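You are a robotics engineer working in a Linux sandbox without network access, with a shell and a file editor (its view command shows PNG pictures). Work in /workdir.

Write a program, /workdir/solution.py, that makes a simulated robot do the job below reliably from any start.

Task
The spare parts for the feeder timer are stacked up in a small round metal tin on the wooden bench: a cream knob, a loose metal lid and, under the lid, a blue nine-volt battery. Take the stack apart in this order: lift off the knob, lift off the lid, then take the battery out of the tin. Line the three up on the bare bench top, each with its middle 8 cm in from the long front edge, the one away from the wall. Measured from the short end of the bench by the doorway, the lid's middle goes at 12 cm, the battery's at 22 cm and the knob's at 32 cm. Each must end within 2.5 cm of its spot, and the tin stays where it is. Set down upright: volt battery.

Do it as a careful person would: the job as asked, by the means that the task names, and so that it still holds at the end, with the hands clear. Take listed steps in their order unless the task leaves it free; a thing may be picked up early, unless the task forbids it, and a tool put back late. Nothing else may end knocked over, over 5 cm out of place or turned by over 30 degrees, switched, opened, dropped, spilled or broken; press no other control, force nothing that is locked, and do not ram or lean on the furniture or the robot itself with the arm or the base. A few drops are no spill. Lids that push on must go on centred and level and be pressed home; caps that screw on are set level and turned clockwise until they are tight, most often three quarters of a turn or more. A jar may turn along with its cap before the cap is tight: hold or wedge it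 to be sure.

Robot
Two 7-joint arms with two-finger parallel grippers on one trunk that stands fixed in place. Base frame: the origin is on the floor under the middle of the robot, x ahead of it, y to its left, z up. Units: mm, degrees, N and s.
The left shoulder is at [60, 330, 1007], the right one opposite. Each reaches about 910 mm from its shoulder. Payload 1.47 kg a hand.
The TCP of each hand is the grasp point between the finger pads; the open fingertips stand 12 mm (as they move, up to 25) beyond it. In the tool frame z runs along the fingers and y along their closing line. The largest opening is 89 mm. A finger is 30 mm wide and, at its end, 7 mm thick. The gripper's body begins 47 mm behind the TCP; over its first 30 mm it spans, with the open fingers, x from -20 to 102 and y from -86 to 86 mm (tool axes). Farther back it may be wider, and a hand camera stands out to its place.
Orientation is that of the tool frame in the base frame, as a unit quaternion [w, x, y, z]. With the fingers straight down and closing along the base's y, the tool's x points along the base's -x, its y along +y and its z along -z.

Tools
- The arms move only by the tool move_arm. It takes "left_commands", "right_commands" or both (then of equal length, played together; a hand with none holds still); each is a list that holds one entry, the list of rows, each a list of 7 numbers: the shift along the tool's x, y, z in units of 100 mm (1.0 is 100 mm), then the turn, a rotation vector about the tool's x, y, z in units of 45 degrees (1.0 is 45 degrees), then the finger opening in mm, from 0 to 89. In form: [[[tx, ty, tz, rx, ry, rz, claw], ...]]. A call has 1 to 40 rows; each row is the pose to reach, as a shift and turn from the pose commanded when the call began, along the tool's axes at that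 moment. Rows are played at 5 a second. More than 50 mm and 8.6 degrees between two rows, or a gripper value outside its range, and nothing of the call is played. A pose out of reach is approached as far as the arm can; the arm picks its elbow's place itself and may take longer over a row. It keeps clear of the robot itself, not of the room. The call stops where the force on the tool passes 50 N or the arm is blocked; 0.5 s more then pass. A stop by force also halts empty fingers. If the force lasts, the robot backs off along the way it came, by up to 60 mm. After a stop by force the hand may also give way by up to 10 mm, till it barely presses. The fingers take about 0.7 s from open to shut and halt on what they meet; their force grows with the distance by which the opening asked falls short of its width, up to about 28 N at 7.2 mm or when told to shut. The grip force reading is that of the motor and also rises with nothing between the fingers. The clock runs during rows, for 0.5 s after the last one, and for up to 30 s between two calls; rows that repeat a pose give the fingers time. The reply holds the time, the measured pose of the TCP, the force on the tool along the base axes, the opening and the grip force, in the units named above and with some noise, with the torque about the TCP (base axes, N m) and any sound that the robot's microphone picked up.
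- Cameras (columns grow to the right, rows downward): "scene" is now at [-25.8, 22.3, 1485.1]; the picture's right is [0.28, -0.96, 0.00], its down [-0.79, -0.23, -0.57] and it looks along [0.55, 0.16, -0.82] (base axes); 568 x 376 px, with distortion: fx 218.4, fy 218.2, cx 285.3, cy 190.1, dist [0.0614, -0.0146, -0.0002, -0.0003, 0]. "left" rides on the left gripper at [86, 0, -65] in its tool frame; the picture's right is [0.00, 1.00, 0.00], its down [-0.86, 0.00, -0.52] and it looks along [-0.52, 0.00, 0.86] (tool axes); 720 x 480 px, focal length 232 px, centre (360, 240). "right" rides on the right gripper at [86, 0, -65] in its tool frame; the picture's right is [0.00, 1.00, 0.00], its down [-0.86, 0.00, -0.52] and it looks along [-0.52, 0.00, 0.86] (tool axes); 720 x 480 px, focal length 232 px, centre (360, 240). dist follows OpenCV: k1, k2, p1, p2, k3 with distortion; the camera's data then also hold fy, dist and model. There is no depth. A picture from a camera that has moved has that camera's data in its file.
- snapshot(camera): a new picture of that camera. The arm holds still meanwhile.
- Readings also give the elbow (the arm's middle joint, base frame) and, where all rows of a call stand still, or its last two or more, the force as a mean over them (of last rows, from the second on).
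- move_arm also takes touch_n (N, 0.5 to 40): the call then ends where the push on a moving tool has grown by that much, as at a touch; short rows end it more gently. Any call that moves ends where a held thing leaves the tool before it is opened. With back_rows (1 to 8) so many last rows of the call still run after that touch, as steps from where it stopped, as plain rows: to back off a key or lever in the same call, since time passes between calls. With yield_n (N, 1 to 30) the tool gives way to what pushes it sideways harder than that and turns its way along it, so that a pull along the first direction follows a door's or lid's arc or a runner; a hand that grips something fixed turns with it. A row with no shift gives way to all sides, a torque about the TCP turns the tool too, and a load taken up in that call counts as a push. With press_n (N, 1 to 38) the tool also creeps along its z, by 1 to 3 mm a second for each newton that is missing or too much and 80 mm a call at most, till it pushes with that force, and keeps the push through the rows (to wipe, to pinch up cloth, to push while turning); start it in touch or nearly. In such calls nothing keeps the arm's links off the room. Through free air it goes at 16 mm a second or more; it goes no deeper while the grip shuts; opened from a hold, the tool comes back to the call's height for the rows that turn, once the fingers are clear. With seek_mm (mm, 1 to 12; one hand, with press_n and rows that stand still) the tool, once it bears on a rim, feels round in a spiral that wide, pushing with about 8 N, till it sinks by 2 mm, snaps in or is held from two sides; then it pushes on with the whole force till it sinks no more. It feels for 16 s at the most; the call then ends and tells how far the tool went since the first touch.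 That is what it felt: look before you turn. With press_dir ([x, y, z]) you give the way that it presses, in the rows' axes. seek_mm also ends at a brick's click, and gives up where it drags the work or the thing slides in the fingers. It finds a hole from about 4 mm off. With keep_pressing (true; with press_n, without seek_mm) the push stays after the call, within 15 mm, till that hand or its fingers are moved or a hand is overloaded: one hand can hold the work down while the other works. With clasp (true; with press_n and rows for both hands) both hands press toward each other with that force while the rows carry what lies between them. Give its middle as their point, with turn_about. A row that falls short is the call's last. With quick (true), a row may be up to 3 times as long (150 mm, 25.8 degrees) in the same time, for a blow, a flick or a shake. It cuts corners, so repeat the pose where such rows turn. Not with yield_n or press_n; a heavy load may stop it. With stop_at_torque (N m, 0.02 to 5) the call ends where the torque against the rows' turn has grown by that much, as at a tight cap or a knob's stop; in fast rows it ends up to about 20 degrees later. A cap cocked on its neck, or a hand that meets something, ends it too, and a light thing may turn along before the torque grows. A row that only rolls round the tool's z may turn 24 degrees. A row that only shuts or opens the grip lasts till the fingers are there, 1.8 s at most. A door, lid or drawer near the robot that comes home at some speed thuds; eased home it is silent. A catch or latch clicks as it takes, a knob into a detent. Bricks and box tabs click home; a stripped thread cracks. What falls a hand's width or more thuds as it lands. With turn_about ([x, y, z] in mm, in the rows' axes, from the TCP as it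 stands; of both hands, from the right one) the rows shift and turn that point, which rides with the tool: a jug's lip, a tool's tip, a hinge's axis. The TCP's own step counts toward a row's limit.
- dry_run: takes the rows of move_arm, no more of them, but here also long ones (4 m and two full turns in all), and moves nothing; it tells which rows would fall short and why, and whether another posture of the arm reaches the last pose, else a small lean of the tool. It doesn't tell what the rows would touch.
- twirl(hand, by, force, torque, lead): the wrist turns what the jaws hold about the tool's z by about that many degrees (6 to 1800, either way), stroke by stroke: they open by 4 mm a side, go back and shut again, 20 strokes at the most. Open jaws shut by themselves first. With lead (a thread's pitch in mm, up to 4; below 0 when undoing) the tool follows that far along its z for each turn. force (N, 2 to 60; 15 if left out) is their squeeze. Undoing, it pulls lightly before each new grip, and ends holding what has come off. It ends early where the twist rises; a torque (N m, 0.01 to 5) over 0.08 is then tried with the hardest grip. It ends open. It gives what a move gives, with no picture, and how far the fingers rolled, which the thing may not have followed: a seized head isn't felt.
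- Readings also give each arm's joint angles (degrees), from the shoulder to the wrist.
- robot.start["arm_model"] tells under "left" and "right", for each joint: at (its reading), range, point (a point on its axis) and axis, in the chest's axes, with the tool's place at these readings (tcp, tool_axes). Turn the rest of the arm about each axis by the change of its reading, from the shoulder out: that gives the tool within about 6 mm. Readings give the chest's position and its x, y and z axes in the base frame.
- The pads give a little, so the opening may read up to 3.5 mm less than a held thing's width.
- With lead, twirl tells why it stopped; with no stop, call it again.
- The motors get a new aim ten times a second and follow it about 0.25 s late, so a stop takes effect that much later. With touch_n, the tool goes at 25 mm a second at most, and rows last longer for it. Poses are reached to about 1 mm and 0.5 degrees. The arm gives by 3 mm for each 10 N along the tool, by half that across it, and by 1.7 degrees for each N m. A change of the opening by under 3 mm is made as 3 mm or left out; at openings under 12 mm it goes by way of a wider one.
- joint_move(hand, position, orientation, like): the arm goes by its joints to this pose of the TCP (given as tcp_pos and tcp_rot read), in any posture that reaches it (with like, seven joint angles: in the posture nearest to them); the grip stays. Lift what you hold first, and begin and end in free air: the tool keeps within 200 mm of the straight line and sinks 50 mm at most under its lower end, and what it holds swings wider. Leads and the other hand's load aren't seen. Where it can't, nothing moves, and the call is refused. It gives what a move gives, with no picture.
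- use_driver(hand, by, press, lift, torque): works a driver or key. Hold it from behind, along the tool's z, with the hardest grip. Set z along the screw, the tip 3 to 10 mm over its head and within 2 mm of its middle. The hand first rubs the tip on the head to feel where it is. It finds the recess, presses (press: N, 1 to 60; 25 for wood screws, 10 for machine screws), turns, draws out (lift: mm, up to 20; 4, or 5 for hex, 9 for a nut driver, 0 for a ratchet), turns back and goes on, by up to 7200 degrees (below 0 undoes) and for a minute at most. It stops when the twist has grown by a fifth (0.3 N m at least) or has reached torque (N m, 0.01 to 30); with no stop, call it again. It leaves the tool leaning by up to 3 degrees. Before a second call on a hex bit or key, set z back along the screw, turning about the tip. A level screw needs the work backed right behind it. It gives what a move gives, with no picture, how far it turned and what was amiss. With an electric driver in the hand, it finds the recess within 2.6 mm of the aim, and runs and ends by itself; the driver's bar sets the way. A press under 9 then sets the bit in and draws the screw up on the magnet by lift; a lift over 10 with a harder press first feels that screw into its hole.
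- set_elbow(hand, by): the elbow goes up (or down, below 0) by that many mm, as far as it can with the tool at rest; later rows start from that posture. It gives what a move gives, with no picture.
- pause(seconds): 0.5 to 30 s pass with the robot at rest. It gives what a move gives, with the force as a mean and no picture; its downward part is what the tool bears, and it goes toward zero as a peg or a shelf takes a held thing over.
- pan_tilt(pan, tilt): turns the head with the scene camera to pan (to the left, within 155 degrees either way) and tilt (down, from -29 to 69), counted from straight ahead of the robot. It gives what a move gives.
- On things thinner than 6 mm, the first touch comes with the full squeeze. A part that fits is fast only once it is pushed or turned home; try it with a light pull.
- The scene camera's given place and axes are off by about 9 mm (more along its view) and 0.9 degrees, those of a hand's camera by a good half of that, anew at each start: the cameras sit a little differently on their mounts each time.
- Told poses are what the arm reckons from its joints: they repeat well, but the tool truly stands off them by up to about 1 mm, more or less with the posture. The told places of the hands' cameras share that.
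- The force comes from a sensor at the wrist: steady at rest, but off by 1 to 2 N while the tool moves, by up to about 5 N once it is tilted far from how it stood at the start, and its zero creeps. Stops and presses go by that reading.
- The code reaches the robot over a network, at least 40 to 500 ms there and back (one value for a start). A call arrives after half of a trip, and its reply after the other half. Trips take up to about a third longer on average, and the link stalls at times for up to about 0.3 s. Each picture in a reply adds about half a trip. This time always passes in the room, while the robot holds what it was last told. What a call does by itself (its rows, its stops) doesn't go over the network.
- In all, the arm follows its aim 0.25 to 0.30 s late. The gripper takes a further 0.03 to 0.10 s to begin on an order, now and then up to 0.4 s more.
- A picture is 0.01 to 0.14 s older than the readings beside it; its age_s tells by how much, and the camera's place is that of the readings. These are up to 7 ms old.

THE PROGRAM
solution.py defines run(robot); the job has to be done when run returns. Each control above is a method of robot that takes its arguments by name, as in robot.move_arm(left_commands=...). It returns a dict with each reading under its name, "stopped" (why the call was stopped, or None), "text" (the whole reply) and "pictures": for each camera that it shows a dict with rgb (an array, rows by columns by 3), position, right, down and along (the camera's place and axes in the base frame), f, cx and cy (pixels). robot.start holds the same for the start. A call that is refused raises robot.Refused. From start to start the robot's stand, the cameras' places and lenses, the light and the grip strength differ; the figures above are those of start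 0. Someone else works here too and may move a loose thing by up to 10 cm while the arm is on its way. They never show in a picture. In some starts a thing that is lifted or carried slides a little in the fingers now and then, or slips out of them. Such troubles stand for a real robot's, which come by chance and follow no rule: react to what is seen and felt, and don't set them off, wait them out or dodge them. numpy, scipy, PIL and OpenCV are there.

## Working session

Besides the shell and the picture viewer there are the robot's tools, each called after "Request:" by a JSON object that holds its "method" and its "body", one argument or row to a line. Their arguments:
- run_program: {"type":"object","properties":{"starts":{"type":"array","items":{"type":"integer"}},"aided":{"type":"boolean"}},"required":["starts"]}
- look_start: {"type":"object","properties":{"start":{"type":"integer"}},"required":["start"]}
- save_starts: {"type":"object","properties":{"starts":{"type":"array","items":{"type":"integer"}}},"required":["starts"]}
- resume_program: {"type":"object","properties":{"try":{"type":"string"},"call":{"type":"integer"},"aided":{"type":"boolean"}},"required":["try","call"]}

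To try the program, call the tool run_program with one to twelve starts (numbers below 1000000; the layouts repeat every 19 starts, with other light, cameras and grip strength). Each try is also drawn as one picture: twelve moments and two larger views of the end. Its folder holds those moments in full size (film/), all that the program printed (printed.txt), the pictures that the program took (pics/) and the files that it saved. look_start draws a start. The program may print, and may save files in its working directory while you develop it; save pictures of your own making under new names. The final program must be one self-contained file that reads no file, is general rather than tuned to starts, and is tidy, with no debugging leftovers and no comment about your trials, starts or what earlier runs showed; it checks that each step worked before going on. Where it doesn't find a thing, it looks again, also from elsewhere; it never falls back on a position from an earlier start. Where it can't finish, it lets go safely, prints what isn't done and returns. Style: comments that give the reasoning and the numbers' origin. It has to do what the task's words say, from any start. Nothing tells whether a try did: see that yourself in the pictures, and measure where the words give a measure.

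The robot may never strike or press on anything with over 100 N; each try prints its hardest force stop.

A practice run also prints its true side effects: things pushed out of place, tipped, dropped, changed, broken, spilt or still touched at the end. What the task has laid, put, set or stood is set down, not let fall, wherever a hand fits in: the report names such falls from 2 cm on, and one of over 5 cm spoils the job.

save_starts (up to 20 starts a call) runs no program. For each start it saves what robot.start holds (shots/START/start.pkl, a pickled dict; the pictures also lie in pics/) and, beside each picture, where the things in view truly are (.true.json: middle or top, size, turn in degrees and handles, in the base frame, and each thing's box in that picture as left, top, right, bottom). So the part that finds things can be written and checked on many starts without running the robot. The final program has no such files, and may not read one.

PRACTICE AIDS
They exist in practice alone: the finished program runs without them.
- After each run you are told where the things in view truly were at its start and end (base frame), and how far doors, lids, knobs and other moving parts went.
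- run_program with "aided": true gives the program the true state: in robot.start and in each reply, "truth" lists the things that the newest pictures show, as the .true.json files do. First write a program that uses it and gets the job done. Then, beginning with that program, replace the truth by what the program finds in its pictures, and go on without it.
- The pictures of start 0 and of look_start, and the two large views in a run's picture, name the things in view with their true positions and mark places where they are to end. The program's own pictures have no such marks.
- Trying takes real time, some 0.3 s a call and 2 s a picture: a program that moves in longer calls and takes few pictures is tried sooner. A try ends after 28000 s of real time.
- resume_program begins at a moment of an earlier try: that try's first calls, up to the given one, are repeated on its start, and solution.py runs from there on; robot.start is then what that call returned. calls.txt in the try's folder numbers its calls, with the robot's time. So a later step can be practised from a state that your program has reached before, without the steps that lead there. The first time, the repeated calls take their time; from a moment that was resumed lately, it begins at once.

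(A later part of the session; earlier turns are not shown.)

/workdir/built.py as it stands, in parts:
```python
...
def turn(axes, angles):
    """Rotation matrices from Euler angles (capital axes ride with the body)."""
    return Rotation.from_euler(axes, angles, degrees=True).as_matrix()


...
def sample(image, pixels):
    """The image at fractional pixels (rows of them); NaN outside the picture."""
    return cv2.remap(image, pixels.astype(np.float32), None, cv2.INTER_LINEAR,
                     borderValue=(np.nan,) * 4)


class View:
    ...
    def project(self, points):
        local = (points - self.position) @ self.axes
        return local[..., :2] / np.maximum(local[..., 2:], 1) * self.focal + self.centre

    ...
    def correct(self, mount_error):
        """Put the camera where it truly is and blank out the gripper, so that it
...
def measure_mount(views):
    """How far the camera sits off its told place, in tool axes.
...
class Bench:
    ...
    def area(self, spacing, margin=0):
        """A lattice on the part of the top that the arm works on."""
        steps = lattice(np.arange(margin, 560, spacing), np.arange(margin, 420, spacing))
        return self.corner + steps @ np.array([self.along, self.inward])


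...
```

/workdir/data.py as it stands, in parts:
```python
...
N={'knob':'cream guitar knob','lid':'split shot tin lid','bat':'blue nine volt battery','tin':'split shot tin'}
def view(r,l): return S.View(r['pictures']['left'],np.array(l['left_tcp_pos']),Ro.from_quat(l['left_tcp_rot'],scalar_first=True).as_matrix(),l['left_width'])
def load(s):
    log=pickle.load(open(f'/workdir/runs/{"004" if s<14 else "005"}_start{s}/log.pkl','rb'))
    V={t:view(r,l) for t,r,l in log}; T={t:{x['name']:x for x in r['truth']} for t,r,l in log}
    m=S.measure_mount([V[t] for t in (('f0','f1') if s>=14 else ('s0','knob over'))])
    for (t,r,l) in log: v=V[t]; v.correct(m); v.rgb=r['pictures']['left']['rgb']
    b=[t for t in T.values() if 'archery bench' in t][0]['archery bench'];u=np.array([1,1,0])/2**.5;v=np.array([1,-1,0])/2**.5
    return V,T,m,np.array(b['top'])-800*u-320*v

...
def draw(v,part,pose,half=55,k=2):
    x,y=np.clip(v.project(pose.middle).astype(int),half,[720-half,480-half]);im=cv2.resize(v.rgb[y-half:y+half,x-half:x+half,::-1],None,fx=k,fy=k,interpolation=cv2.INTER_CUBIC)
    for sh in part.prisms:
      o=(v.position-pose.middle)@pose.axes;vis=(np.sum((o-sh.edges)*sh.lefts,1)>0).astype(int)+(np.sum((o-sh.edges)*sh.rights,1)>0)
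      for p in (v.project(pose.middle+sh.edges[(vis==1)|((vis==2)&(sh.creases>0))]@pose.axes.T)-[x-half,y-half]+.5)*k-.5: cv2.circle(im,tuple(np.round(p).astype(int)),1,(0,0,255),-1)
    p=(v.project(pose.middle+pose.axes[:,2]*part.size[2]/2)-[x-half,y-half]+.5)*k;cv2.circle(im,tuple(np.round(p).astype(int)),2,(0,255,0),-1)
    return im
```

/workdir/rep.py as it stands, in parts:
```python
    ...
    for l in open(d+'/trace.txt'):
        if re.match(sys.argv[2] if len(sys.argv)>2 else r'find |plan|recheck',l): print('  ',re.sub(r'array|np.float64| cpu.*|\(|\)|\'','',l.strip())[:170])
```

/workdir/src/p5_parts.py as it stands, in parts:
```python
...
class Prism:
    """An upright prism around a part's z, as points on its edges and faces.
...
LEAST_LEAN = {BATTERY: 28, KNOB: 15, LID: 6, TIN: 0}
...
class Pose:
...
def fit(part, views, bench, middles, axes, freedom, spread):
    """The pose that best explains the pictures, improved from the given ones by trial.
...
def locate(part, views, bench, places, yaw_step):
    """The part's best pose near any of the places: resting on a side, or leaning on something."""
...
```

```bash
cd /workdir && sed -n 15,200p runs/010_start18/trace.txt | sed -e 's/array//g; s/np.float64//g; s/The call stopped[^]]*//' | cut -c1-230 | grep -v ' snap ' | head -130
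```

```text
  13 mv 9  [443.2, -14.1, 960.1] [45.1  0.1  0. ] w 31.9 0.1 Fz 0.3 t 127.7 []
  14 mv 2 4 [443.5, -13.8, 914.7] [45.1  0.   0.3] w 31.9 0.1 Fz 0.4 t 130.3 []
  15 mv 18 2 [443.7, -13.9, 904.7] [45.1 -0.   0.1] w 31.7 0.1 Fz 0.8 t 132.6 ['stopped in row 8 (left hand): the force on the tool changed by as much as was asked; the commanded pose now li']
  16 mv 13 2 [443.9, -14.1, 904.7] [45.1 -0.   0.1] w 31.9 0.0 Fz 0.8 t 133.8 ['stopped in row 3 (left hand): the force on the tool changed by as much as was asked; the commanded pose now li']
find_bench (([318.6, -41.8, 880.2]), (45.5)) cpu 0.1
search knob None cpu 2.4
  17 mv 7  [557.5, 3.3, 1079.8] [44.6  0.1  0. ] w 88.8 0.1 Fz 0.0 t 138.5 []
  19 mv 16  [558.5, 3.6, 1080.1] [149.9   0.3   0.1] w 88.8 0.0 Fz 0.3 t 142.9 []
  21 mv 16  [557.9, 2.4, 1080.3] [255.    0.1   0.1] w 88.8 0.0 Fz 0.3 t 147.2 []
search knob None cpu 2.9
  23 mv 5  [459.7, -39.4, 990.1] [255.   -0.1   0.2] w 88.8 0.0 Fz 0.6 t 152.2 []
  25 mv 16  [459.8, -41.5, 990.1] [150.  -0.   0.] w 88.8 0.1 Fz 0.5 t 156.6 []
  27 mv 15  [460.4, -40.6, 989.8] [44.9  0.   0. ] w 88.8 0.1 Fz 0.5 t 160.8 []
search knob None cpu 2.6
  29 mv 7  [635.4, 109.1, 990.2] [44.9  0.   0. ] w 88.8 0.1 Fz 0.4 t 166.8 []
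  31 mv 16  [635.3, 108.8, 990.6] [150.1   0.1  -0.1] w 88.8 0.2 Fz 0.6 t 171.1 []
  33 mv 15  [635.6, 109.9, 990.6] [255.   0.   0.] w 88.8 0.0 Fz 0.3 t 175.3 []
search knob [606.7  95.  892.9] tilt 111 score 0.53 err [-0.3 -1.   3.9] true tilt 111 cpu 2.8
  35 mv 2  [607.4, 96.2, 989.8] [254.9   0.    0. ] w 88.8 0.0 Fz 0.5 t 180.4 []
  37 mv 15  [607.2, 95.2, 990.4] [150.1  -0.1   0.1] w 88.8 0.1 Fz 0.3 t 184.6 []
  39 mv 16  [606.9, 95.3, 989.8] [44.7  0.1  0. ] w 88.8 0.0 Fz 0.3 t 189.1 []
search knob [606.6  94.4 893. ] tilt 111 score 0.52 err [-0.4 -1.6  4. ] true tilt 111 cpu 2.8
find knob [606.6  94.4 893. ] tilt 111 score 0.52 err [-0.4 -1.6  4. ] true tilt 111 cpu 13.9
search lid None cpu 1.5
plan ('cost 12', ([608.6,  99.6, 914. ]), ([69.2,  0. ,  0. ]), 'mid', ([ 5.6, -0. , 21. ]), 'to', ([603.9, 134.4, 910.3]), ([45.,  0.,  0.])) cpu 0.1
  43 mv 5  [608.5, 99.4, 944.3] [69.   0.2 -0. ] w 37.9 0.0 Fz 0.3 t 197.3 []
recheck [-1.2  1.1  0. ] score 0.54
still_there True cpu 0.1
  45 mv 7 3 [608.5, 99.5, 913.8] [69.   0.2  0.1] w 37.9 0.1 Fz 0.4 t 199.9 []
  46 mv 3  [608.6, 99.0, 914.1] [69.5  0.2 -0. ] w 22.1 23.8 Fz 0.8 t 201.6 []
take True cpu 0.1
  47 mv 1  [608.5, 99.1, 918.3] [69.5  0.2 -0. ] w 22.1 24.0 Fz 0.3 t 202.6 []
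  48 mv 4  [603.5, 134.7, 918.3] [45.  -0.  -0.3] w 22.1 23.4 Fz 0.2 t 204.2 []
  49 mv 11 2 [604.0, 134.6, 914.2] [45.2  0.  -0.1] w 22.1 23.5 Fz 0.8 t 205.9 ['stopped in row 5 (left hand): the force on the tool changed by as much as was asked; the commanded pose now li']
  50 mv 8 2 [603.9, 134.6, 914.2] [45.1  0.  -0.1] w 22.1 23.9 Fz 0.6 t 207.1 ['stopped in row 3 (left hand): the force on the tool changed by as much as was asked; the commanded pose now li']
carry True cpu 0.0
  51 mv 3  [603.9, 134.6, 914.2] [45.1  0.  -0.1] w 38.4 0.0 Fz 0.6 t 208.7 []
  52 mv 4  [603.4, 134.6, 989.4] [45.2  0.  -0.1] w 38.4 0.0 Fz 0.3 t 210.3 []
  53 mv 2  [599.5, 130.0, 990.2] [44.7 -0.4  0.3] w 88.8 0.1 Fz 0.3 t 211.8 []
  55 mv 16  [599.5, 129.8, 989.7] [150.1  -0.1   0. ] w 88.8 0.1 Fz 0.2 t 216.2 []
  57 mv 15  [599.9, 130.5, 989.9] [254.9   0.3   0.2] w 88.8 0.0 Fz 0.4 t 220.4 []
search knob [600.8 131.1 891.7] tilt 111 score 0.53 err [-0.2 -0.9  2.7] true tilt 111 cpu 2.9
find knob [600.8 131.1 891.7] tilt 111 score 0.53 err [-0.2 -0.9  2.7] true tilt 111 cpu 3.0
search lid None cpu 1.4
plan ('cost 12', ([605.3, 134.6, 912.7]), ([218.,   0.,   0.]), 'mid', ([-5.6,  0. , 21. ]), 'to', ([603.9, 134.4, 910.3]), ([225.,   0.,   0.])) cpu 0.1
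  61 mv 6  [605.0, 134.2, 943.1] [218.1  -0.   -0.3] w 37.7 0.0 Fz 0.5 t 228.0 []
recheck [1.3 0.6 0. ] score 0.88
still_there True cpu 0.1
  63 mv 7 3 [605.2, 134.8, 912.7] [218.2  -0.   -0.3] w 37.7 0.1 Fz 0.6 t 230.6 []
  64 mv 3  [605.3, 134.6, 913.2] [217.7  -0.   -0.3] w 22.3 23.9 Fz 1.0 t 232.2 []
take True cpu 0.1
  65 mv 1  [604.9, 134.8, 918.6] [217.7  -0.   -0.3] w 22.3 0.0 Fz 0.4 t 233.1 []
  66 mv 1  [604.0, 134.1, 918.8] [225.2   0.    0. ] w 22.3 23.8 Fz 0.5 t 234.1 []
  67 mv 11 2 [604.5, 133.6, 913.2] [225.   0.   0.] w 22.3 24.2 Fz 0.9 t 235.8 ['stopped in row 5 (left hand): the force on the tool changed by as much as was asked; the commanded pose now li']
  68 mv 8 2 [604.5, 133.7, 913.2] [225.   0.   0.] w 22.3 24.3 Fz 0.8 t 237.0 ['stopped in row 3 (left hand): the force on the tool changed by as much as was asked; the commanded pose now li']
carry True cpu 0.0
  69 mv 3  [604.6, 133.6, 913.2] [225.   0.   0.] w 38.4 0.1 Fz 0.5 t 238.6 []
  70 mv 4  [604.5, 134.7, 990.5] [225.2   0.    0. ] w 38.4 0.0 Fz 0.5 t 240.2 []
  71 mv 5  [599.8, 129.7, 990.2] [255.2   0.    0.2] w 88.8 0.1 Fz 0.4 t 242.3 []
  73 mv 16  [600.0, 130.1, 990.2] [149.8   0.    0. ] w 88.8 0.1 Fz 0.8 t 246.7 []
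  75 mv 15  [600.3, 129.6, 989.9] [44.7  0.1 -0.3] w 88.8 0.1 Fz 0.4 t 251.0 []
search knob [600.6 129.1 892.9] tilt 111 score 0.52 err [-0.4 -0.9  3.9] true tilt 111 cpu 2.2
find knob [600.6 129.1 892.9] tilt 111 score 0.52 err [-0.4 -0.9  3.9] true tilt 111 cpu 2.2
search lid None cpu 1.1
plan ('cost 11', ([604.3, 133.3, 913.9]), ([48.4,  0. ,  0. ]), 'mid', ([ 5.6,  0. , 21. ]), 'to', ([603.9, 134.4, 910.3]), ([45.,  0.,  0.])) cpu 0.0
  79 mv 3  [603.9, 134.0, 944.6] [48.3  0.2 -0.2] w 38.4 0.1 Fz 1.0 t 256.9 []
recheck [-0.6  1.1  0. ] score 0.60
still_there True cpu 0.1
  81 mv 7 3 [604.4, 133.0, 913.6] [48.3  0.2 -0.1] w 38.4 0.1 Fz 0.5 t 259.4 []
  82 mv 3  [604.4, 133.0, 913.7] [48.3  0.2 -0.2] w 22.1 24.0 Fz 0.8 t 261.2 []
take True cpu 0.1
  83 mv 1  [604.2, 133.2, 918.2] [48.3  0.2 -0.1] w 22.1 23.6 Fz 0.4 t 262.2 []
  84 mv 1  [604.2, 134.2, 918.3] [45.  -0.2  0.2] w 22.1 24.3 Fz 0.5 t 263.1 []
  85 mv 11 2 [604.4, 133.9, 913.7] [45.  -0.2  0.3] w 22.1 23.9 Fz 0.9 t 264.8 ['stopped in row 5 (left hand): the force on the tool changed by as much as was asked; the commanded pose now li']
  86 mv 8 2 [604.3, 134.0, 913.7] [45.  -0.2  0.2] w 22.1 24.4 Fz 1.0 t 266.0 ['stopped in row 2 (left hand): the force on the tool changed by as much as was asked; the commanded pose now li']
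carry True cpu 0.0
  87 mv 3  [604.3, 134.0, 913.7] [45.  -0.2  0.2] w 38.4 0.1 Fz 0.6 t 267.6 []
  88 mv 4  [603.6, 134.8, 989.8] [45.  -0.2  0.2] w 38.4 0.2 Fz 0.1 t 269.2 []
  89 mv 2  [600.6, 130.4, 989.9] [45.   0.1 -0.2] w 88.8 0.0 Fz 0.5 t 270.8 []
  91 mv 15  [599.7, 130.1, 990.1] [150.    0.3   0.1] w 88.8 0.2 Fz 0.5 t 274.9 []
  93 mv 16  [600.3, 130.0, 991.1] [255.3  -0.2   0.1] w 88.8 0.1 Fz 0.2 t 279.2 []
search knob [601.  130.2 892.4] tilt 111 score 0.49 err [-0.  -0.8  3.4] true tilt 111 cpu 2.2
find knob [601.  130.2 892.4] tilt 111 score 0.49 err [-0.  -0.8  3.4] true tilt 111 cpu 2.3
search lid None cpu 1.1
plan ('cost 12', ([605.1, 134.1, 913.4]), ([223.,   0.,   0.]), 'mid', ([-5.6, -0. , 21. ]), 'to', ([603.9, 134.4, 910.3]), ([225.,   0.,   0.])) cpu 0.0
  97 mv 6  [605.1, 134.5, 943.0] [222.9   0.    0.3] w 37.9 0.0 Fz 0.5 t 285.8 []
recheck [1.6 1.5 0. ] score 0.90
still_there True cpu 0.1
  99 mv 6 3 [605.2, 134.3, 913.2] [222.8   0.1   0.1] w 37.9 0.0 Fz 0.5 t 288.2 []
  100 mv 3  [605.2, 134.4, 913.2] [222.8   0.1   0.1] w 22.3 24.1 Fz 0.5 t 289.8 []
take True cpu 0.1
  101 mv 1  [604.7, 134.6, 918.6] [222.8   0.1   0.1] w 22.3 23.9 Fz 0.4 t 290.7 []
  102 mv 1  [603.7, 134.4, 918.6] [224.9   0.1   0.1] w 22.3 23.6 Fz 0.4 t 291.7 []
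  103 mv 11 2 [603.7, 134.1, 913.3] [224.8   0.1   0.1] w 22.3 23.8 Fz 0.8 t 293.5 ['stopped in row 5 (left hand): the force on the tool changed by as much as was asked; the commanded pose now li']
  104 mv 8 2 [603.7, 134.1, 913.3] [224.8   0.1   0.1] w 22.3 24.0 Fz 0.8 t 294.7 ['stopped in row 3 (left hand): the force on the tool changed by as much as was asked; the commanded pose now li']
carry True cpu 0.0
  105 mv 3  [603.7, 134.1, 913.3] [225.3  -0.    0.1] w 38.4 0.0 Fz 0.6 t 296.3 []
  106 mv 4  [603.9, 133.9, 990.1] [225.4  -0.    0.1] w 37.9 0.1 Fz 0.4 t 297.9 []
  107 mv 5  [600.6, 131.0, 990.1] [255.5   0.2  -0.4] w 88.8 0.1 Fz 0.4 t 300.0 []
  109 mv 16  [599.8, 130.3, 989.9] [150.   -0.3  -0.2] w 88.8 0.0 Fz 0.5 t 304.4 []
  111 mv 15  [600.1, 129.9, 989.9] [44.9 -0.   0.1] w 88.8 0.1 Fz 0.4 t 308.5 []
search knob [600.7 130.9 892.8] tilt 121 score 0.49 err [0.7 0.9 3.8] true tilt 111 cpu 2.2
find knob [600.7 130.9 892.8] tilt 121 score 0.49 err [0.7 0.9 3.8] true tilt 111 cpu 2.3
search lid None cpu 1.2
  113 mv 2  [607.1, 95.2, 991.0] [45.1 -0.   0.1] w 88.8 0.0 Fz 0.3 t 314.3 []
  115 mv 15  [607.4, 93.8, 990.4] [150.1   0.    0.1] w 88.8 0.1 Fz 0.4 t 318.4 []
  117 mv 15  [607.1, 94.5, 991.0] [254.9  -0.2   0. ] w 88.8 0.1 Fz 0.3 t 322.5 []
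search lid None cpu 1.3
  119 mv 5  [558.1, 3.0, 1080.9] [254.7  -0.1  -0.1] w 88.8 0.0 Fz 0.4 t 326.2 []
  121 mv 15  [558.7, 2.7, 1079.8] [150.1  -0.1  -0.2] w 88.8 0.0 Fz 0.5 t 331.1 []
  123 mv 16  [558.8, 3.0, 1079.5] [45.  -0.2  0.2] w 88.8 0.0 Fz 0.6 t 335.4 []
search lid None cpu 1.1
  125 mv 5  [459.6, -40.1, 990.1] [45.2 -0.3  0. ] w 88.8 0.1 Fz 0.6 t 338.6 []
  127 mv 15  [460.5, -40.6, 989.8] [150.1   0.    0.1] w 88.8 0.1 Fz 0.4 t 342.8 []
  129 mv 15  [459.6, -40.9, 990.2] [255.1  -0.2   0. ] w 88.8 0.0 Fz 0.3 t 346.9 []
search lid [518.7  -6.6 888. ] tilt 0 score 0.54 err [ 0.7 -0.6  2. ] true tilt 0 cpu 1.1
  131 mv 3  [518.8, -6.9, 989.4] [254.9  -0.1  -0.1] w 88.8 0.0 Fz 0.6 t 349.8 []
  133 mv 15  [518.7, -6.6, 990.2] [149.8  -0.4  -0. ] w 88.8 0.0 Fz 0.4 t 354.0 []
  135 mv 15  [518.5, -7.6, 989.7] [44.9 -0.1  0.1] w 88.8 0.1 Fz 0.0 t 358.1 []
search lid [517.4  -5.4 888.4] tilt 0 score 0.61 err [-0.6  0.6  2.4] true tilt 0 cpu 1.2
find lid [517.4  -5.4 888.4] tilt 0 score 0.61 err [-0.6  0.6  2.4] true tilt 0 cpu 6.1
plan ('cost 33', ([517.4,  -5.4, 903. ]), ([45.,  0.,  0.]), 'mid', ([ 0. ,  0. , 14.6]), 'to', ([459.7, -12.3, 901.3]), ([45.,  0.,  0.])) cpu 0.1
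  139 mv 3  [517.5, -5.6, 933.0] [45.  -0.   0.1] w 88.8 0.1 Fz 0.5 t 361.6 []
recheck [-0.6  0.4  0. ] score 0.81
still_there True cpu 0.0
  141 mv 7 3 [517.0, -5.7, 902.9] [44.9 -0.1  0.1] w 88.8 0.2 Fz 0.6 t 364.1 []
  142 mv 3  [517.0, -5.5, 903.4] [45.   0.2 -0.2] w 65.5 23.7 Fz 0.5 t 365.9 []
take True cpu 0.1
  143 mv 3  [517.0, -5.2, 927.8] [45.   0.2 -0.2] w 65.5 24.2 Fz 0.1 t 367.2 []
  144 mv 4  [459.2, -12.3, 928.0] [45.  -0.1  0.1] w 65.5 23.5 Fz 0.0 t 368.8 []
```

```bash
cd /workdir && awk '/find lid/{c++} c>=1' runs/010_start18/trace.txt | sed -e 's/array//g; s/np.float64//g; s/stopped in row \([0-9]*\)[^]]*/stop\1/' | cut -c1-260 | awk '/search battery/{f=1} f' | head -62
```

```text
search battery [552.8  39.  894.1] tilt 90 score 0.46 err [-0.2 -1.   1.1] true tilt 90 cpu 1.3
  155 mv 4  [553.2, 39.1, 990.4] [254.9  -0.3  -0.2] w 88.8 0.0 Fz 0.8 t 391.0 []
  156 snap ([600.0, 130.0, 889.0], 117.0, 111) ([461.0, -12.0, 886.0], 119.0, 0) ([553.0, 40.0, 893.0], -32.0, 90) ([622.0, -14.0, 895.0], 45.0, 0)
  157 mv 15  [552.7, 39.4, 990.0] [150.   -0.1  -0.3] w 88.8 0.0 Fz 0.7 t 395.1 []
  158 snap ([600.0, 130.0, 889.0], 117.0, 111) ([461.0, -12.0, 886.0], 119.0, 0) ([553.0, 40.0, 893.0], -32.0, 90) ([622.0, -14.0, 895.0], 45.0, 0)
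  159 mv 15  [552.7, 38.6, 990.7] [44.8  0.  -0.1] w 88.8 0.0 Fz 0.5 t 399.3 []
  160 snap ([600.0, 130.0, 889.0], 117.0, 111) ([461.0, -12.0, 886.0], 119.0, 0) ([553.0, 40.0, 893.0], -32.0, 90) ([622.0, -14.0, 895.0], 45.0, 0)
search battery [552.5  39.5 893. ] tilt 90 score 0.48 err [-0.5 -0.5  0. ] true tilt 90 cpu 1.3
find battery [552.5  39.5 893. ] tilt 90 score 0.48 err [-0.5 -0.5  0. ] true tilt 90 cpu 2.6
search tin [620.5 -14.7 895.2] tilt 0 score 0.50 err [-1.5 -0.7  0.2] true tilt 0 cpu 0.8
plan ('cost 51', ([565.1,  31.2, 910. ]), ([146.6, -20. ,   0. ]), 'mid', ([-8.4,  0. , 21.1]), 'to', ([517.8,  71.1, 917.7]), ([135.,  70.,   0.])) cpu 0.1
  163 mv 15  [565.3, 31.5, 950.6] [146.6 -20.2   0.3] w 32.9 0.1 Fz 0.2 t 407.0 []
  164 snap ([600.0, 130.0, 889.0], 117.0, 111) ([461.0, -12.0, 886.0], 119.0, 0) ([553.0, 40.0, 893.0], -32.0, 90) ([622.0, -14.0, 895.0], 45.0, 0)
recheck [-0.5 -0.8  0. ] score 0.25
still_there True cpu 0.1
  165 mv 9 3 [565.4, 31.4, 909.8] [146.6 -19.8   0.1] w 32.9 0.0 Fz 0.3 t 409.9 []
  166 mv 3  [565.1, 31.3, 909.8] [146.6 -19.9  -0.1] w 17.3 23.3 Fz 0.4 t 411.5 []
take True cpu 0.1
  167 mv 4  [564.9, 31.3, 944.8] [146.6 -19.8   0.1] w 13.7 2.3 Fz 0.1 t 413.1 []
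  168 mv 13  [564.6, 30.7, 945.4] [146.5 -18.7  -0.2] w 0.0 19.6 Fz 0.8 t 413.8 ['stop1]
carry False cpu 0.0
  169 mv 3  [564.6, 31.0, 945.1] [146.6 -18.7  -0.2] w 32.9 0.1 Fz 0.1 t 415.6 []
  170 mv 3  [563.8, 30.7, 990.4] [146.6 -18.7  -0.2] w 32.9 0.0 Fz 0.0 t 417.0 []
  171 mv 15  [552.0, 38.1, 990.5] [44.8 -0.  -0.3] w 88.8 0.0 Fz 0.5 t 421.4 []
  172 snap ([600.0, 130.0, 889.0], 117.0, 111) ([461.0, -12.0, 886.0], 119.0, 0) ([553.0, 40.0, 893.0], 140.0, 90) ([622.0, -14.0, 895.0], 45.0, 0)
  173 mv 16  [552.7, 39.1, 990.2] [150.2   0.    0.1] w 88.8 0.0 Fz 0.5 t 425.7 []
  174 snap ([600.0, 130.0, 889.0], 117.0, 111) ([461.0, -12.0, 886.0], 119.0, 0) ([553.0, 40.0, 893.0], 140.0, 90) ([622.0, -14.0, 895.0], 45.0, 0)
  175 mv 15  [552.4, 39.1, 989.9] [254.9   0.1   0.1] w 88.3 0.1 Fz 0.4 t 429.8 []
  176 snap ([600.0, 130.0, 889.0], 117.0, 111) ([461.0, -12.0, 886.0], 119.0, 0) ([553.0, 40.0, 893.0], 140.0, 90) ([622.0, -14.0, 895.0], 45.0, 0)
search battery [553.   39.9 893.1] tilt 90 score 0.50 err [ 0.  -0.1  0.1] true tilt 90 cpu 1.3
find battery [553.   39.9 893.1] tilt 90 score 0.50 err [ 0.  -0.1  0.1] true tilt 90 cpu 1.4
search tin [620.4 -15.  895.6] tilt 0 score 0.50 err [-1.6 -1.   0.6] true tilt 0 cpu 0.9
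plan ('cost 52', ([566.9,  27.6, 910.9]), ([138.5, -20. ,   0. ]), 'mid', ([-11.3,  -0. ,  23.1]), 'to', ([517.2,  71.7, 921.2]), ([135.,  70.,   0.])) cpu 0.1
  179 mv 17  [566.5, 27.6, 949.0] [138.5 -20.1   0.2] w 32.4 0.1 Fz -0.8 t 437.6 []
  180 snap ([600.0, 130.0, 889.0], 117.0, 111) ([461.0, -12.0, 886.0], 119.0, 0) ([553.0, 40.0, 893.0], 140.0, 90) ([622.0, -14.0, 895.0], 45.0, 0)
recheck [-0.4 -0.5  0. ] score 0.26
still_there True cpu 0.1
  181 mv 8 3 [566.9, 27.7, 911.2] [138.5 -20.    0.1] w 32.4 0.1 Fz 0.1 t 440.4 []
  182 mv 3  [566.9, 27.8, 911.1] [138.5 -20.    0.1] w 17.3 24.3 Fz 0.2 t 442.0 []
take True cpu 0.1
  183 mv 4  [566.7, 27.8, 947.1] [138.5 -20.    0.1] w 17.3 24.3 Fz -0.7 t 443.6 []
  184 mv 13  [518.3, 72.1, 941.2] [135.1  70.   -0.2] w 17.3 24.2 Fz 1.5 t 447.1 []
  185 mv 16 2 [517.7, 71.4, 921.2] [135.1  69.9  -0.2] w 17.3 24.1 Fz 2.4 t 450.2 ['stop12]
  186 mv 7 2 [517.1, 71.8, 921.3] [135.1  69.9  -0.2] w 17.3 24.2 Fz 2.7 t 451.6 ['stop3]
carry True cpu 0.0
  187 mv 3  [517.1, 71.8, 921.3] [135.1  69.9  -0.2] w 33.1 0.0 Fz 2.1 t 453.1 []
  188 mv 4  [516.9, 72.6, 990.1] [134.9  69.8  -0.2] w 33.1 0.1 Fz 2.0 t 454.7 []
  189 mv 17  [530.1, 59.7, 990.3] [45.   0.3 -0. ] w 88.8 0.1 Fz 0.5 t 459.3 []
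  190 snap ([600.0, 130.0, 889.0], 117.0, 111) ([461.0, -12.0, 886.0], 119.0, 0) ([530.0, 59.0, 902.0], -45.0, 180) ([622.0, -14.0, 895.0], 45.0, 0)
  191 mv 15  [530.3, 59.3, 990.3] [149.9   0.1   0.2] w 88.8 0.0 Fz 0.5 t 463.4 []
  192 snap ([600.0, 130.0, 889.0], 117.0, 111) ([461.0, -12.0, 886.0], 119.0, 0) ([530.0, 59.0, 902.0], -45.0, 180) ([622.0, -14.0, 895.0], 45.0, 0)
  193 mv 16  [529.7, 59.0, 990.1] [255.    0.    0.2] w 88.8 0.1 Fz 0.4 t 467.7 []
  194 snap ([600.0, 130.0, 889.0], 117.0, 111) ([461.0, -12.0, 886.0], 119.0, 0) ([530.0, 59.0, 902.0], -45.0, 180) ([622.0, -14.0, 895.0], 45.0, 0)
search battery [530.  59. 902.] tilt 0 score 0.29 err [-0. -0.  0.] true tilt 180 cpu 1.3
find battery [530.  59. 902.] tilt 0 score 0.29 err [-0. -0.  0.] true tilt 180 cpu 1.4
search knob None cpu 2.4
  195 mv 4  [601.2, 131.5, 989.8] [254.9  -0.1   0.1] w 88.8 0.1 Fz 0.5 t 473.6 []
  196 snap ([600.0, 130.0, 889.0], 117.0, 111) ([461.0, -12.0, 886.0], 119.0, 0) ([530.0, 59.0, 902.0], -45.0, 180) ([622.0, -14.0, 895.0], 45.0, 0)
  197 mv 15  [600.2, 130.9, 990.6] [149.8  -0.1   0. ] w 88.8 0.1 Fz 0.8 t 477.7 []
  198 snap ([600.0, 130.0, 889.0], 117.0, 111) ([461.0, -12.0, 886.0], 119.0, 0) ([530.0, 59.0, 902.0], -45.0, 180) ([622.0, -14.0, 895.0], 45.0, 0)
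  199 mv 15  [600.8, 130.6, 990.6] [44.8 -0.   0.1] w 88.8 0.1 Fz 0.5 t 481.9 []
  200 snap ([600.0, 130.0, 889.0], 117.0, 111) ([461.0, -12.0, 886.0], 119.0, 0) ([530.0, 59.0, 902.0], -45.0, 180) ([622.0, -14.0, 895.0], 45.0, 0)
```

```bash
cd /workdir && cat >> data.py <<'EOF'

def load2(d):
    """new-geometry logs: returns views by call no., truths, bench"""
    log=pickle.load(open(f'/workdir/runs/{d}/log.pkl','rb'))
    V={int(t):view(r,l) for t,r,l in log}; T={int(t):{x['name']:x for x in r['truth']} for t,r,l in log}
    ks=list(V); m=S.measure_mount([V[k] for k in ks[:2]])
    for (t,r,l) in log: v=V[int(t)]; v.correct(m); v.rgb=r['pictures']['left']['rgb']
    b=[t for t in T.values() if 'archery bench' in t][0]['archery bench'];u=np.array([1,1,0])/2**.5;v=np.array([1,-1,0])/2**.5
    b=S.Bench(np.array(b['top'])-800*u-320*v,u,v)
    W=np.concatenate([S.sample(V[t].colour,V[t].project(b.area(10))).reshape(-1,3) for t in ks[2:5]]);b.wood=np.median(W[W[:,1]<S.BROWN],0).astype(np.float32)
    return V,T,b
def crop(v,p,half=45,k=4):
    x,y=np.clip(v.project(np.array(p,float)).astype(int),half,[720-half,480-half]);return cv2.resize(v.rgb[y-half:y+half,x-half:x+half,::-1],None,fx=k,fy=k,interpolation=cv2.INTER_CUBIC)
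EOF
cat > t1.py <<'EOF'
from data import *
V,T,b=load2('010_start18')
rows=[np.hstack([crop(V[k],T[k][N['bat']]['centre']) for k in ks]) for ks in ((156,158,160),(190,192,194))]
V,T,b=load2('008_start27');ks=list(V);print(ks)
rows.append(np.hstack([crop(V[k],T[k][N['bat']]['centre']) for k in ks[-3:]]))
cv2.imwrite('v/a.png',np.vstack(rows))
print(T[ks[-1]][N['bat']])
EOF
python t1.py
```

```text
[3, 5, 7, 9, 11, 18, 20, 22, 26, 39, 41, 43, 45, 47, 49, 53, 63, 65, 67, 69, 71, 73, 77, 87, 89, 91]
{'name': 'blue nine volt battery', 'centre': [570.0, 97.0, 902.0], 'size': [26.0, 17.0, 45.0], 'yaw': 45.0, 'tilt': 0, 'foot_top_z': [880.0, 925.0]}
```

View /workdir/v/a.png

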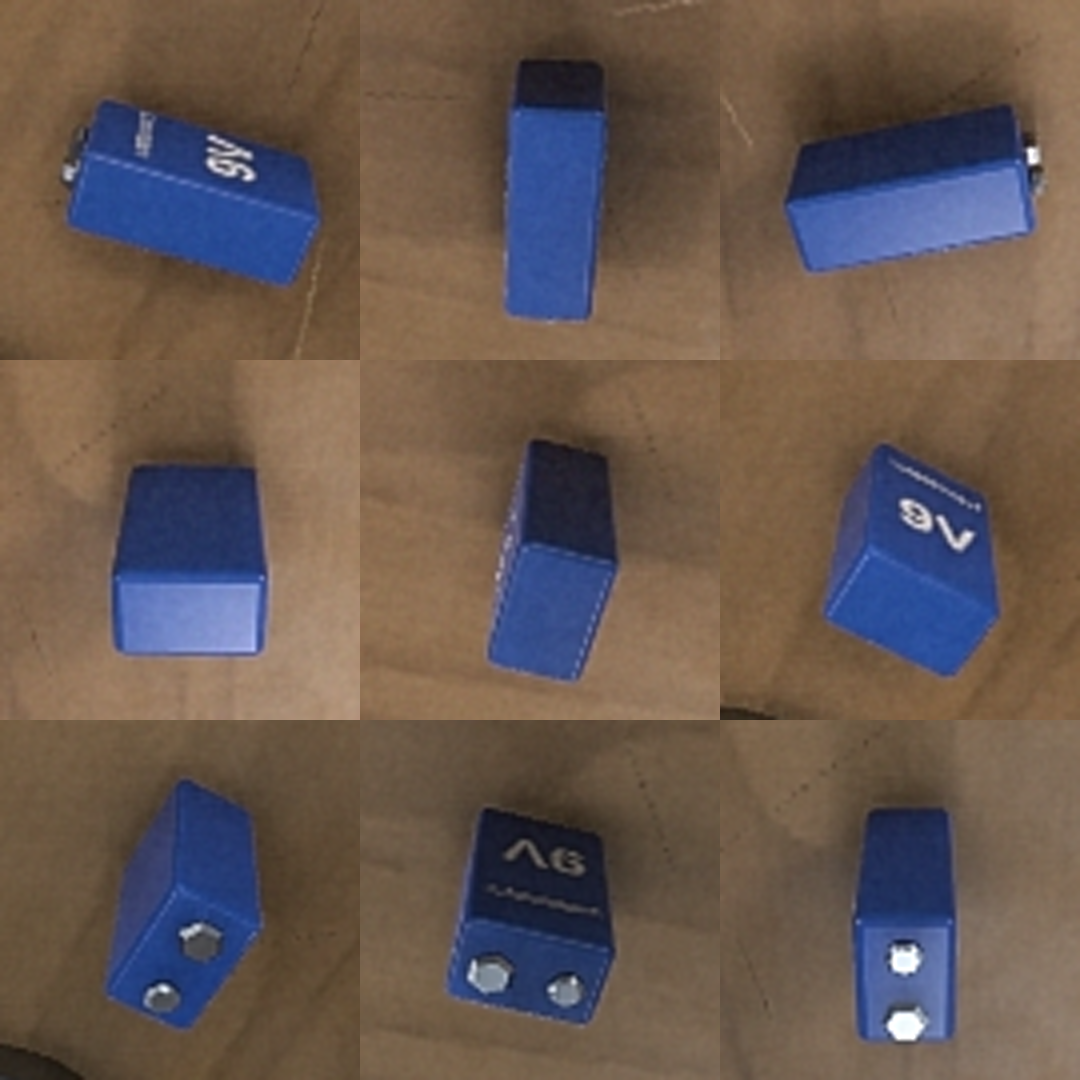

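```bash
cd /workdir && cat > t2.py <<'EOF'
from data import *
from scipy.optimize import minimize
import dataclasses
D=[load2(d) for d in ['007_start26']+['008_start%d'%s for s in range(27,32)]+['010_start18']]
pickle.dump([( {k:v for k,v in V.items()},T,b) for V,T,b in D[:0]],open('/tmp/x.pkl','wb'))
# triples of close views in which the battery is upright and uncovered
cases=[]
for V,T,b in D:
    ks=list(V)
    for i in range(len(ks)-2):
        tr=ks[i:i+3]
        if tr[1]-tr[0]==2 and tr[2]-tr[1]==2 and all(abs(V[k].tcp[2]-990)<3 for k in tr) and np.ptp([V[k].tcp[:2] for k in tr],axis=0).max()<4:
            t=T[tr[0]].get(N['bat']) or T[tr[1]].get(N['bat']);l=T[tr[0]].get(N['lid'])
            if t and np.linalg.norm(np.array(t['centre'][:2])-V[tr[0]].tcp[:2])<15 and not(l and l['centre'][2]>900): cases.append(([V[k] for k in tr],t,b))
print(len(cases))
def model(w,d,lo,hi,sx,sz): return dataclasses.replace(S.BATTERY,prisms=[S.Prism([(w/2,d/2),(-w/2,d/2),(-w/2,-d/2),(w/2,-d/2)],lo,hi)],studs=((-sx,0,sz),(sx,0,sz)))
def ev(p,show=False):
    P=model(*p);S.LEAST_LEAN[P]=28;out=[]
    for vs,t,b in cases:
        if t['tilt'] not in(0,):continue
        r=S.fit(P,vs,b,np.array([t['centre']],float)+[0,0,.5],S.turn('Z',t['yaw'])[None],np.array([(1,1,1,0,0,1)]),3)
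        out.append((r.score,*(r.middle-t['centre']),(np.degrees(np.arctan2(r.axes[1,0],r.axes[0,0]))-t['yaw']+90)%180-90))
    out=np.array(out);print(p,out.mean(0).round(2),out.std(0).round(2),out[:,0].min().round(2))
base=[26,17,-22.5,22.5,6.4,24]
ev(base)
for hi in (18,19.5,21):
  for sz in (hi+1.5,hi+3): ev([26,17,-22.5,hi,6.4,sz])
for w,d in((25,16),(27,18),(26.5,17.5)): ev([w,d,-22.5,21,6.4,24])
for sx in(5.5,7):ev([26,17,-22.5,21,sx,24])
ev([26,17,-22.5,24,6.4,27]);ev([26,17,-22.5,22.5,6.4,25.5])
EOF
python t2.py
```

```text
22
[26, 17, -22.5, 22.5, 6.4, 24] [ 0.53 -0.62  0.55  0.79  4.06] [0.07 0.5  0.92 1.35 2.07] 0.43
[26, 17, -22.5, 18, 6.4, 19.5] [ 0.57 -0.52  0.24  4.74  3.59] [0.08 0.53 0.91 1.37 1.88] 0.45
[26, 17, -22.5, 18, 6.4, 21] [ 0.57 -0.49  0.2   4.23  3.19] [0.08 0.48 0.86 1.07 2.01] 0.46
[26, 17, -22.5, 19.5, 6.4, 21.0] [ 0.56 -0.55  0.29  3.52  3.6 ] [0.08 0.51 0.91 1.37 1.76] 0.44
[26, 17, -22.5, 19.5, 6.4, 22.5] [ 0.56 -0.49  0.37  3.09  3.88] [0.08 0.5  0.91 1.27 2.66] 0.45
[26, 17, -22.5, 21, 6.4, 22.5] [ 0.55 -0.65  0.35  2.06  3.66] [0.07 0.46 0.92 1.42 1.92] 0.44
[26, 17, -22.5, 21, 6.4, 24] [ 0.55 -0.63  0.43  1.7   3.68] [0.08 0.46 0.98 1.38 1.88] 0.45
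[25, 16, -22.5, 21, 6.4, 24] [ 0.57 -0.36  0.31  1.94  2.48] [0.09 0.48 0.91 1.18 2.62] 0.46
[27, 18, -22.5, 21, 6.4, 24] [ 0.5  -0.52  0.74  1.58  3.66] [0.07 0.5  0.94 1.56 2.1 ] 0.38
[26.5, 17.5, -22.5, 21, 6.4, 24] [ 0.53 -0.62  0.55  1.53  3.36] [0.07 0.51 0.9  1.41 2.16] 0.42
[26, 17, -22.5, 21, 5.5, 24] [ 0.55 -0.55  0.45  1.79  2.97] [0.08 0.45 0.95 1.39 2.59] 0.45
[26, 17, -22.5, 21, 7, 24] [ 0.54 -0.61  0.45  1.66  3.57] [0.08 0.45 1.   1.34 1.96] 0.44
[26, 17, -22.5, 24, 6.4, 27] [ 0.5  -0.35  0.75 -0.46  3.28] [0.06 0.42 0.85 1.   2.42] 0.4
[26, 17, -22.5, 22.5, 6.4, 25.5] [ 0.53 -0.51  0.56  0.41  4.14] [0.07 0.47 0.87 1.1  2.1 ] 0.43
```

```bash
cd /workdir && cat > cases.py <<'EOF'
from data import *
import dataclasses
def get(dirs,name):
  cases=[]
  for d in dirs:
    V,T,b=load2(d)
    ks=list(V)
    for i in range(len(ks)-2):
        tr=ks[i:i+3]
        if tr[1]-tr[0]==2 and tr[2]-tr[1]==2 and all(abs(V[k].tcp[2]-990)<3 for k in tr) and np.ptp([V[k].tcp[:2] for k in tr],axis=0).max()<4:
            t=T[tr[0]].get(N[name]) or T[tr[1]].get(N[name]);l=T[tr[0]].get(N['lid'])
            if t and np.linalg.norm(np.array(t['centre'][:2])-V[tr[0]].tcp[:2])<15 and not(name=='bat' and l and l['centre'][2]>900): cases.append(([V[k] for k in tr],t,b))
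  return cases
DIRS=['007_start26']+['008_start%d'%s for s in range(27,32)]+['010_start18']
EOF
cat > t3.py <<'EOF'
from cases import *
C=get(DIRS,'bat');rows=[]
for vs,t,b in [C[0],C[5],C[10],C[14]]:
    p=S.Pose(np.array(t['centre'])+[0,0,.5],S.turn('Z',t['yaw']))
    r=S.fit(S.BATTERY,vs,b,p.middle[None],p.axes[None],np.array([(1,1,1,0,0,1)]),3)
    rows.append(np.hstack([draw(v,S.BATTERY,q,36,3) for q in(p,r) for v in vs]))
cv2.imwrite('v/a.png',np.vstack(rows))
EOF
python t3.py
```

```text
(no output)
```

View /workdir/v/a.png

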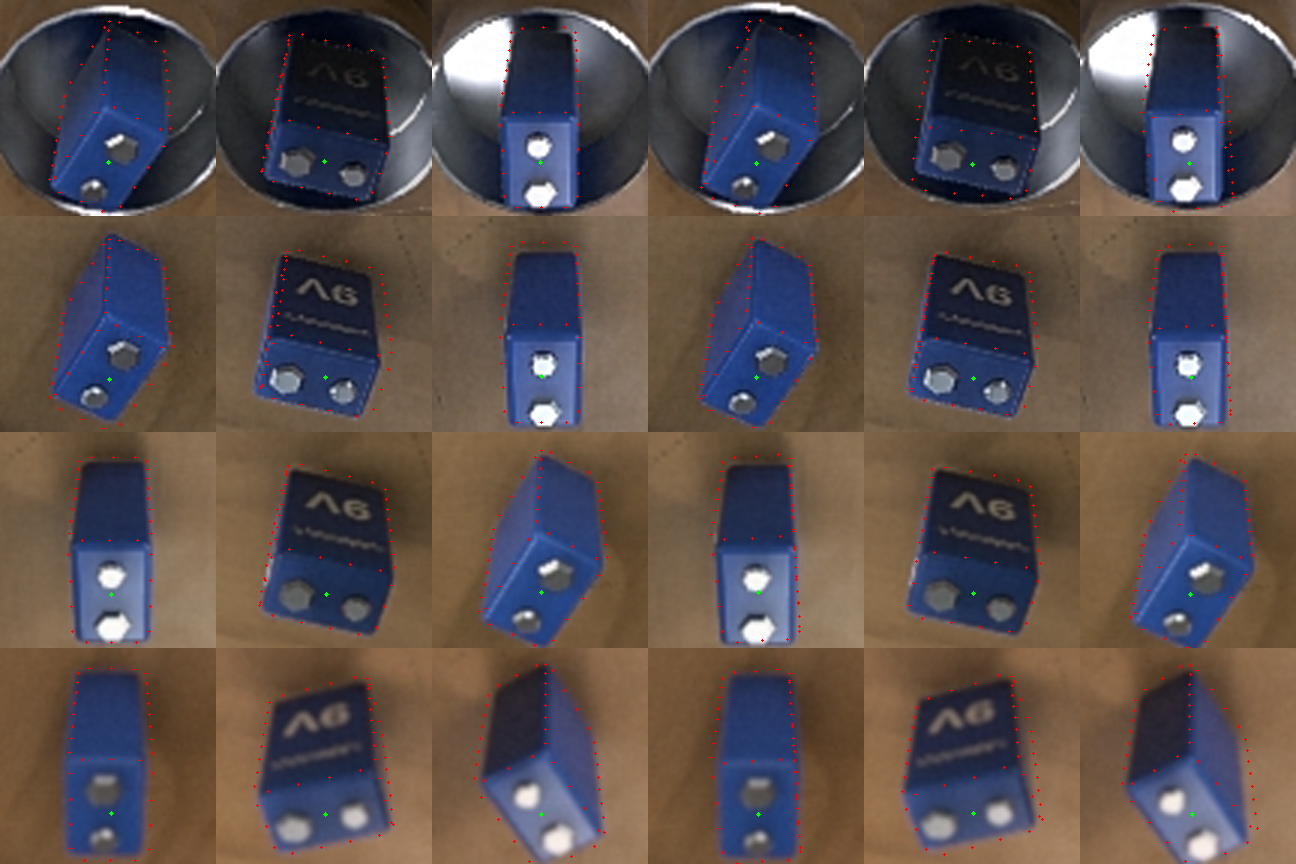

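```bash
cd /workdir && cat > t4.py <<'EOF'
from cases import *
C=get(DIRS,'bat')
P0=[S.locate(S.BATTERY,vs,b,[np.array(t['centre'],float)],30) for vs,t,b in C]
print([(t['tilt'],round(p.tilt),round(p.score,2)) for (vs,t,b),p in zip(C,P0)])
def model(w,d,lo,hi,sz,bl): return dataclasses.replace(S.BATTERY,prisms=[S.Prism([(w/2,d/2),(-w/2,d/2),(-w/2,-d/2),(w/2,-d/2)],lo,hi)],studs=((-6.2,0,sz),(6.2,0,sz)),blueness=(*bl,8,9))
def ev(p):
    P=model(*p);S.LEAST_LEAN[P]=28;out=[]
    for (vs,t,b),q in zip(C,P0):
        r=S.fit(P,vs,b,q.middle[None],q.axes[None],np.array([(1,1,1,0,0,1)]),3)
        out.append((t['tilt'],r.score,*(r.middle-t['centre']),(np.degrees(np.arctan2(r.axes[1,0],r.axes[0,0]))-t['yaw']+90)%180-90))
    out=np.array(out);u=out[out[:,0]==0,1:];print(p,u.mean(0).round(2),'min',u[:,0].min().round(2),'other',out[out[:,0]>0,1].round(2))
for bl in((0.9,1.5),(0.7,1.2)):
  for w,d in((26,17),(25,16),(24,15)):
    for lo,hi in((-22.5,22.5),(-21,21),(-19.5,21)): ev([w,d,lo,hi,23.5,bl])
EOF
python t4.py
```

```text
[(0, 0, 0.54), (0, 0, 0.56), (0, 0, 0.6), (0, 0, 0.57), (0, 0, 0.56), (0, 0, 0.6), (0, 0, 0.63), (0, 0, 0.68), (0, 0, 0.48), (0, 0, 0.47), (0, 0, 0.56), (0, 0, 0.46), (0, 0, 0.5), (0, 0, 0.46), (0, 0, 0.48), (0, 0, 0.45), (0, 0, 0.43), (90, 90, 0.48), (90, 90, 0.5), (180, 0, 0.29), (180, 0, 0.29), (180, 0, 0.29)]
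[26, 17, -22.5, 22.5, 23.5, (0.9, 1.5)] [ 0.53 -0.63  0.55  0.86  4.2 ] min 0.42 other [0.49 0.51 0.29 0.29 0.29]
[26, 17, -21, 21, 23.5, (0.9, 1.5)] [ 0.55 -0.57  0.36  1.65  3.7 ] min 0.45 other [0.47 0.52 0.32 0.33 0.33]
[26, 17, -19.5, 21, 23.5, (0.9, 1.5)] [ 0.56 -0.46  0.3   1.54  3.89] min 0.45 other [0.47 0.49 0.33 0.33 0.33]
[25, 16, -22.5, 22.5, 23.5, (0.9, 1.5)] [ 0.56 -0.44  0.41  1.31  3.08] min 0.46 other [0.55 0.55 0.32 0.32 0.32]
[25, 16, -21, 21, 23.5, (0.9, 1.5)] [ 0.58 -0.32  0.28  1.93  3.27] min 0.46 other [0.54 0.56 0.34 0.35 0.34]
[25, 16, -19.5, 21, 23.5, (0.9, 1.5)] [ 0.58 -0.28  0.24  1.75  2.91] min 0.46 other [0.52 0.54 0.35 0.35 0.35]
[24, 15, -22.5, 22.5, 23.5, (0.9, 1.5)] [ 0.57 -0.17  0.37  2.04  1.77] min 0.44 other [0.56 0.58 0.3  0.32 0.31]
[24, 15, -21, 21, 23.5, (0.9, 1.5)] [ 0.57 -0.11  0.2   2.59  1.95] min 0.45 other [0.55 0.59 0.31 0.34 0.32]
[24, 15, -19.5, 21, 23.5, (0.9, 1.5)] [0.57 0.04 0.1  2.52 0.82] min 0.45 other [0.55 0.57 0.31 0.33 0.33]
[26, 17, -22.5, 22.5, 23.5, (0.7, 1.2)] [ 0.85 -0.41  0.65  1.05  3.17] min 0.74 other [0.66 0.67 0.47 0.48 0.47]
[26, 17, -21, 21, 23.5, (0.7, 1.2)] [ 0.89 -0.32  0.65  2.2   3.05] min 0.74 other [0.68 0.69 0.52 0.53 0.51]
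[26, 17, -19.5, 21, 23.5, (0.7, 1.2)] [ 0.89 -0.27  0.54  2.1   2.76] min 0.76 other [0.66 0.68 0.54 0.55 0.54]
[25, 16, -22.5, 22.5, 23.5, (0.7, 1.2)] [ 0.88 -0.32  0.71  1.61  2.95] min 0.73 other [0.7  0.73 0.48 0.49 0.49]
[25, 16, -21, 21, 23.5, (0.7, 1.2)] [ 0.91 -0.14  0.54  2.77  1.03] min 0.75 other [0.71 0.74 0.53 0.55 0.54]
[25, 16, -19.5, 21, 23.5, (0.7, 1.2)] [ 0.91 -0.11  0.57  2.64  1.42] min 0.76 other [0.69 0.73 0.53 0.55 0.54]
[24, 15, -22.5, 22.5, 23.5, (0.7, 1.2)] [ 0.89 -0.05  0.46  2.41 -1.35] min 0.76 other [0.73 0.78 0.48 0.5  0.49]
[24, 15, -21, 21, 23.5, (0.7, 1.2)] [ 0.89 -0.01  0.41  3.22 -1.02] min 0.74 other [0.73 0.78 0.49 0.51 0.51]
[24, 15, -19.5, 21, 23.5, (0.7, 1.2)] [ 0.88 -0.03  0.53  3.07 -1.07] min 0.75 other [0.7  0.77 0.5  0.5  0.5 ]
```

```bash
cd /workdir && cat > t5.py <<'EOF'
from cases import *
C=get(DIRS,'knob');C=C[:11]
P0=[S.locate(S.KNOB,vs,b,[np.array(t['centre'],float)],30) for vs,t,b in C]
print([(t['tilt'],round(p.tilt),round(p.score,2),(p.middle-t['centre']).round(1)[2]) for (vs,t,b),p in zip(C,P0)])
rows=[]
for (vs,t,b),r in list(zip(C,P0))[::3]:
    p=S.Pose(np.array(t['centre'],float),r.axes)
    rows.append(np.hstack([draw(v,S.KNOB,q,22,5) for q in(p,r) for v in vs]))
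cv2.imwrite('v/a.png',np.vstack(rows))
EOF
python t5.py
```

```text
[(0, 0, 0.89, np.float64(1.4)), (0, 0, 0.96, np.float64(2.6)), (0, 0, 0.88, np.float64(0.8)), (0, 0, 0.95, np.float64(1.1)), (0, 0, 0.87, np.float64(0.3)), (0, 0, 0.89, np.float64(-0.1)), (0, 0, 0.87, np.float64(1.0)), (0, 0, 0.96, np.float64(2.8)), (0, 0, 0.85, np.float64(-0.4)), (0, 0, 0.92, np.float64(0.9)), (0, 0, 0.85, np.float64(2.0))]
```

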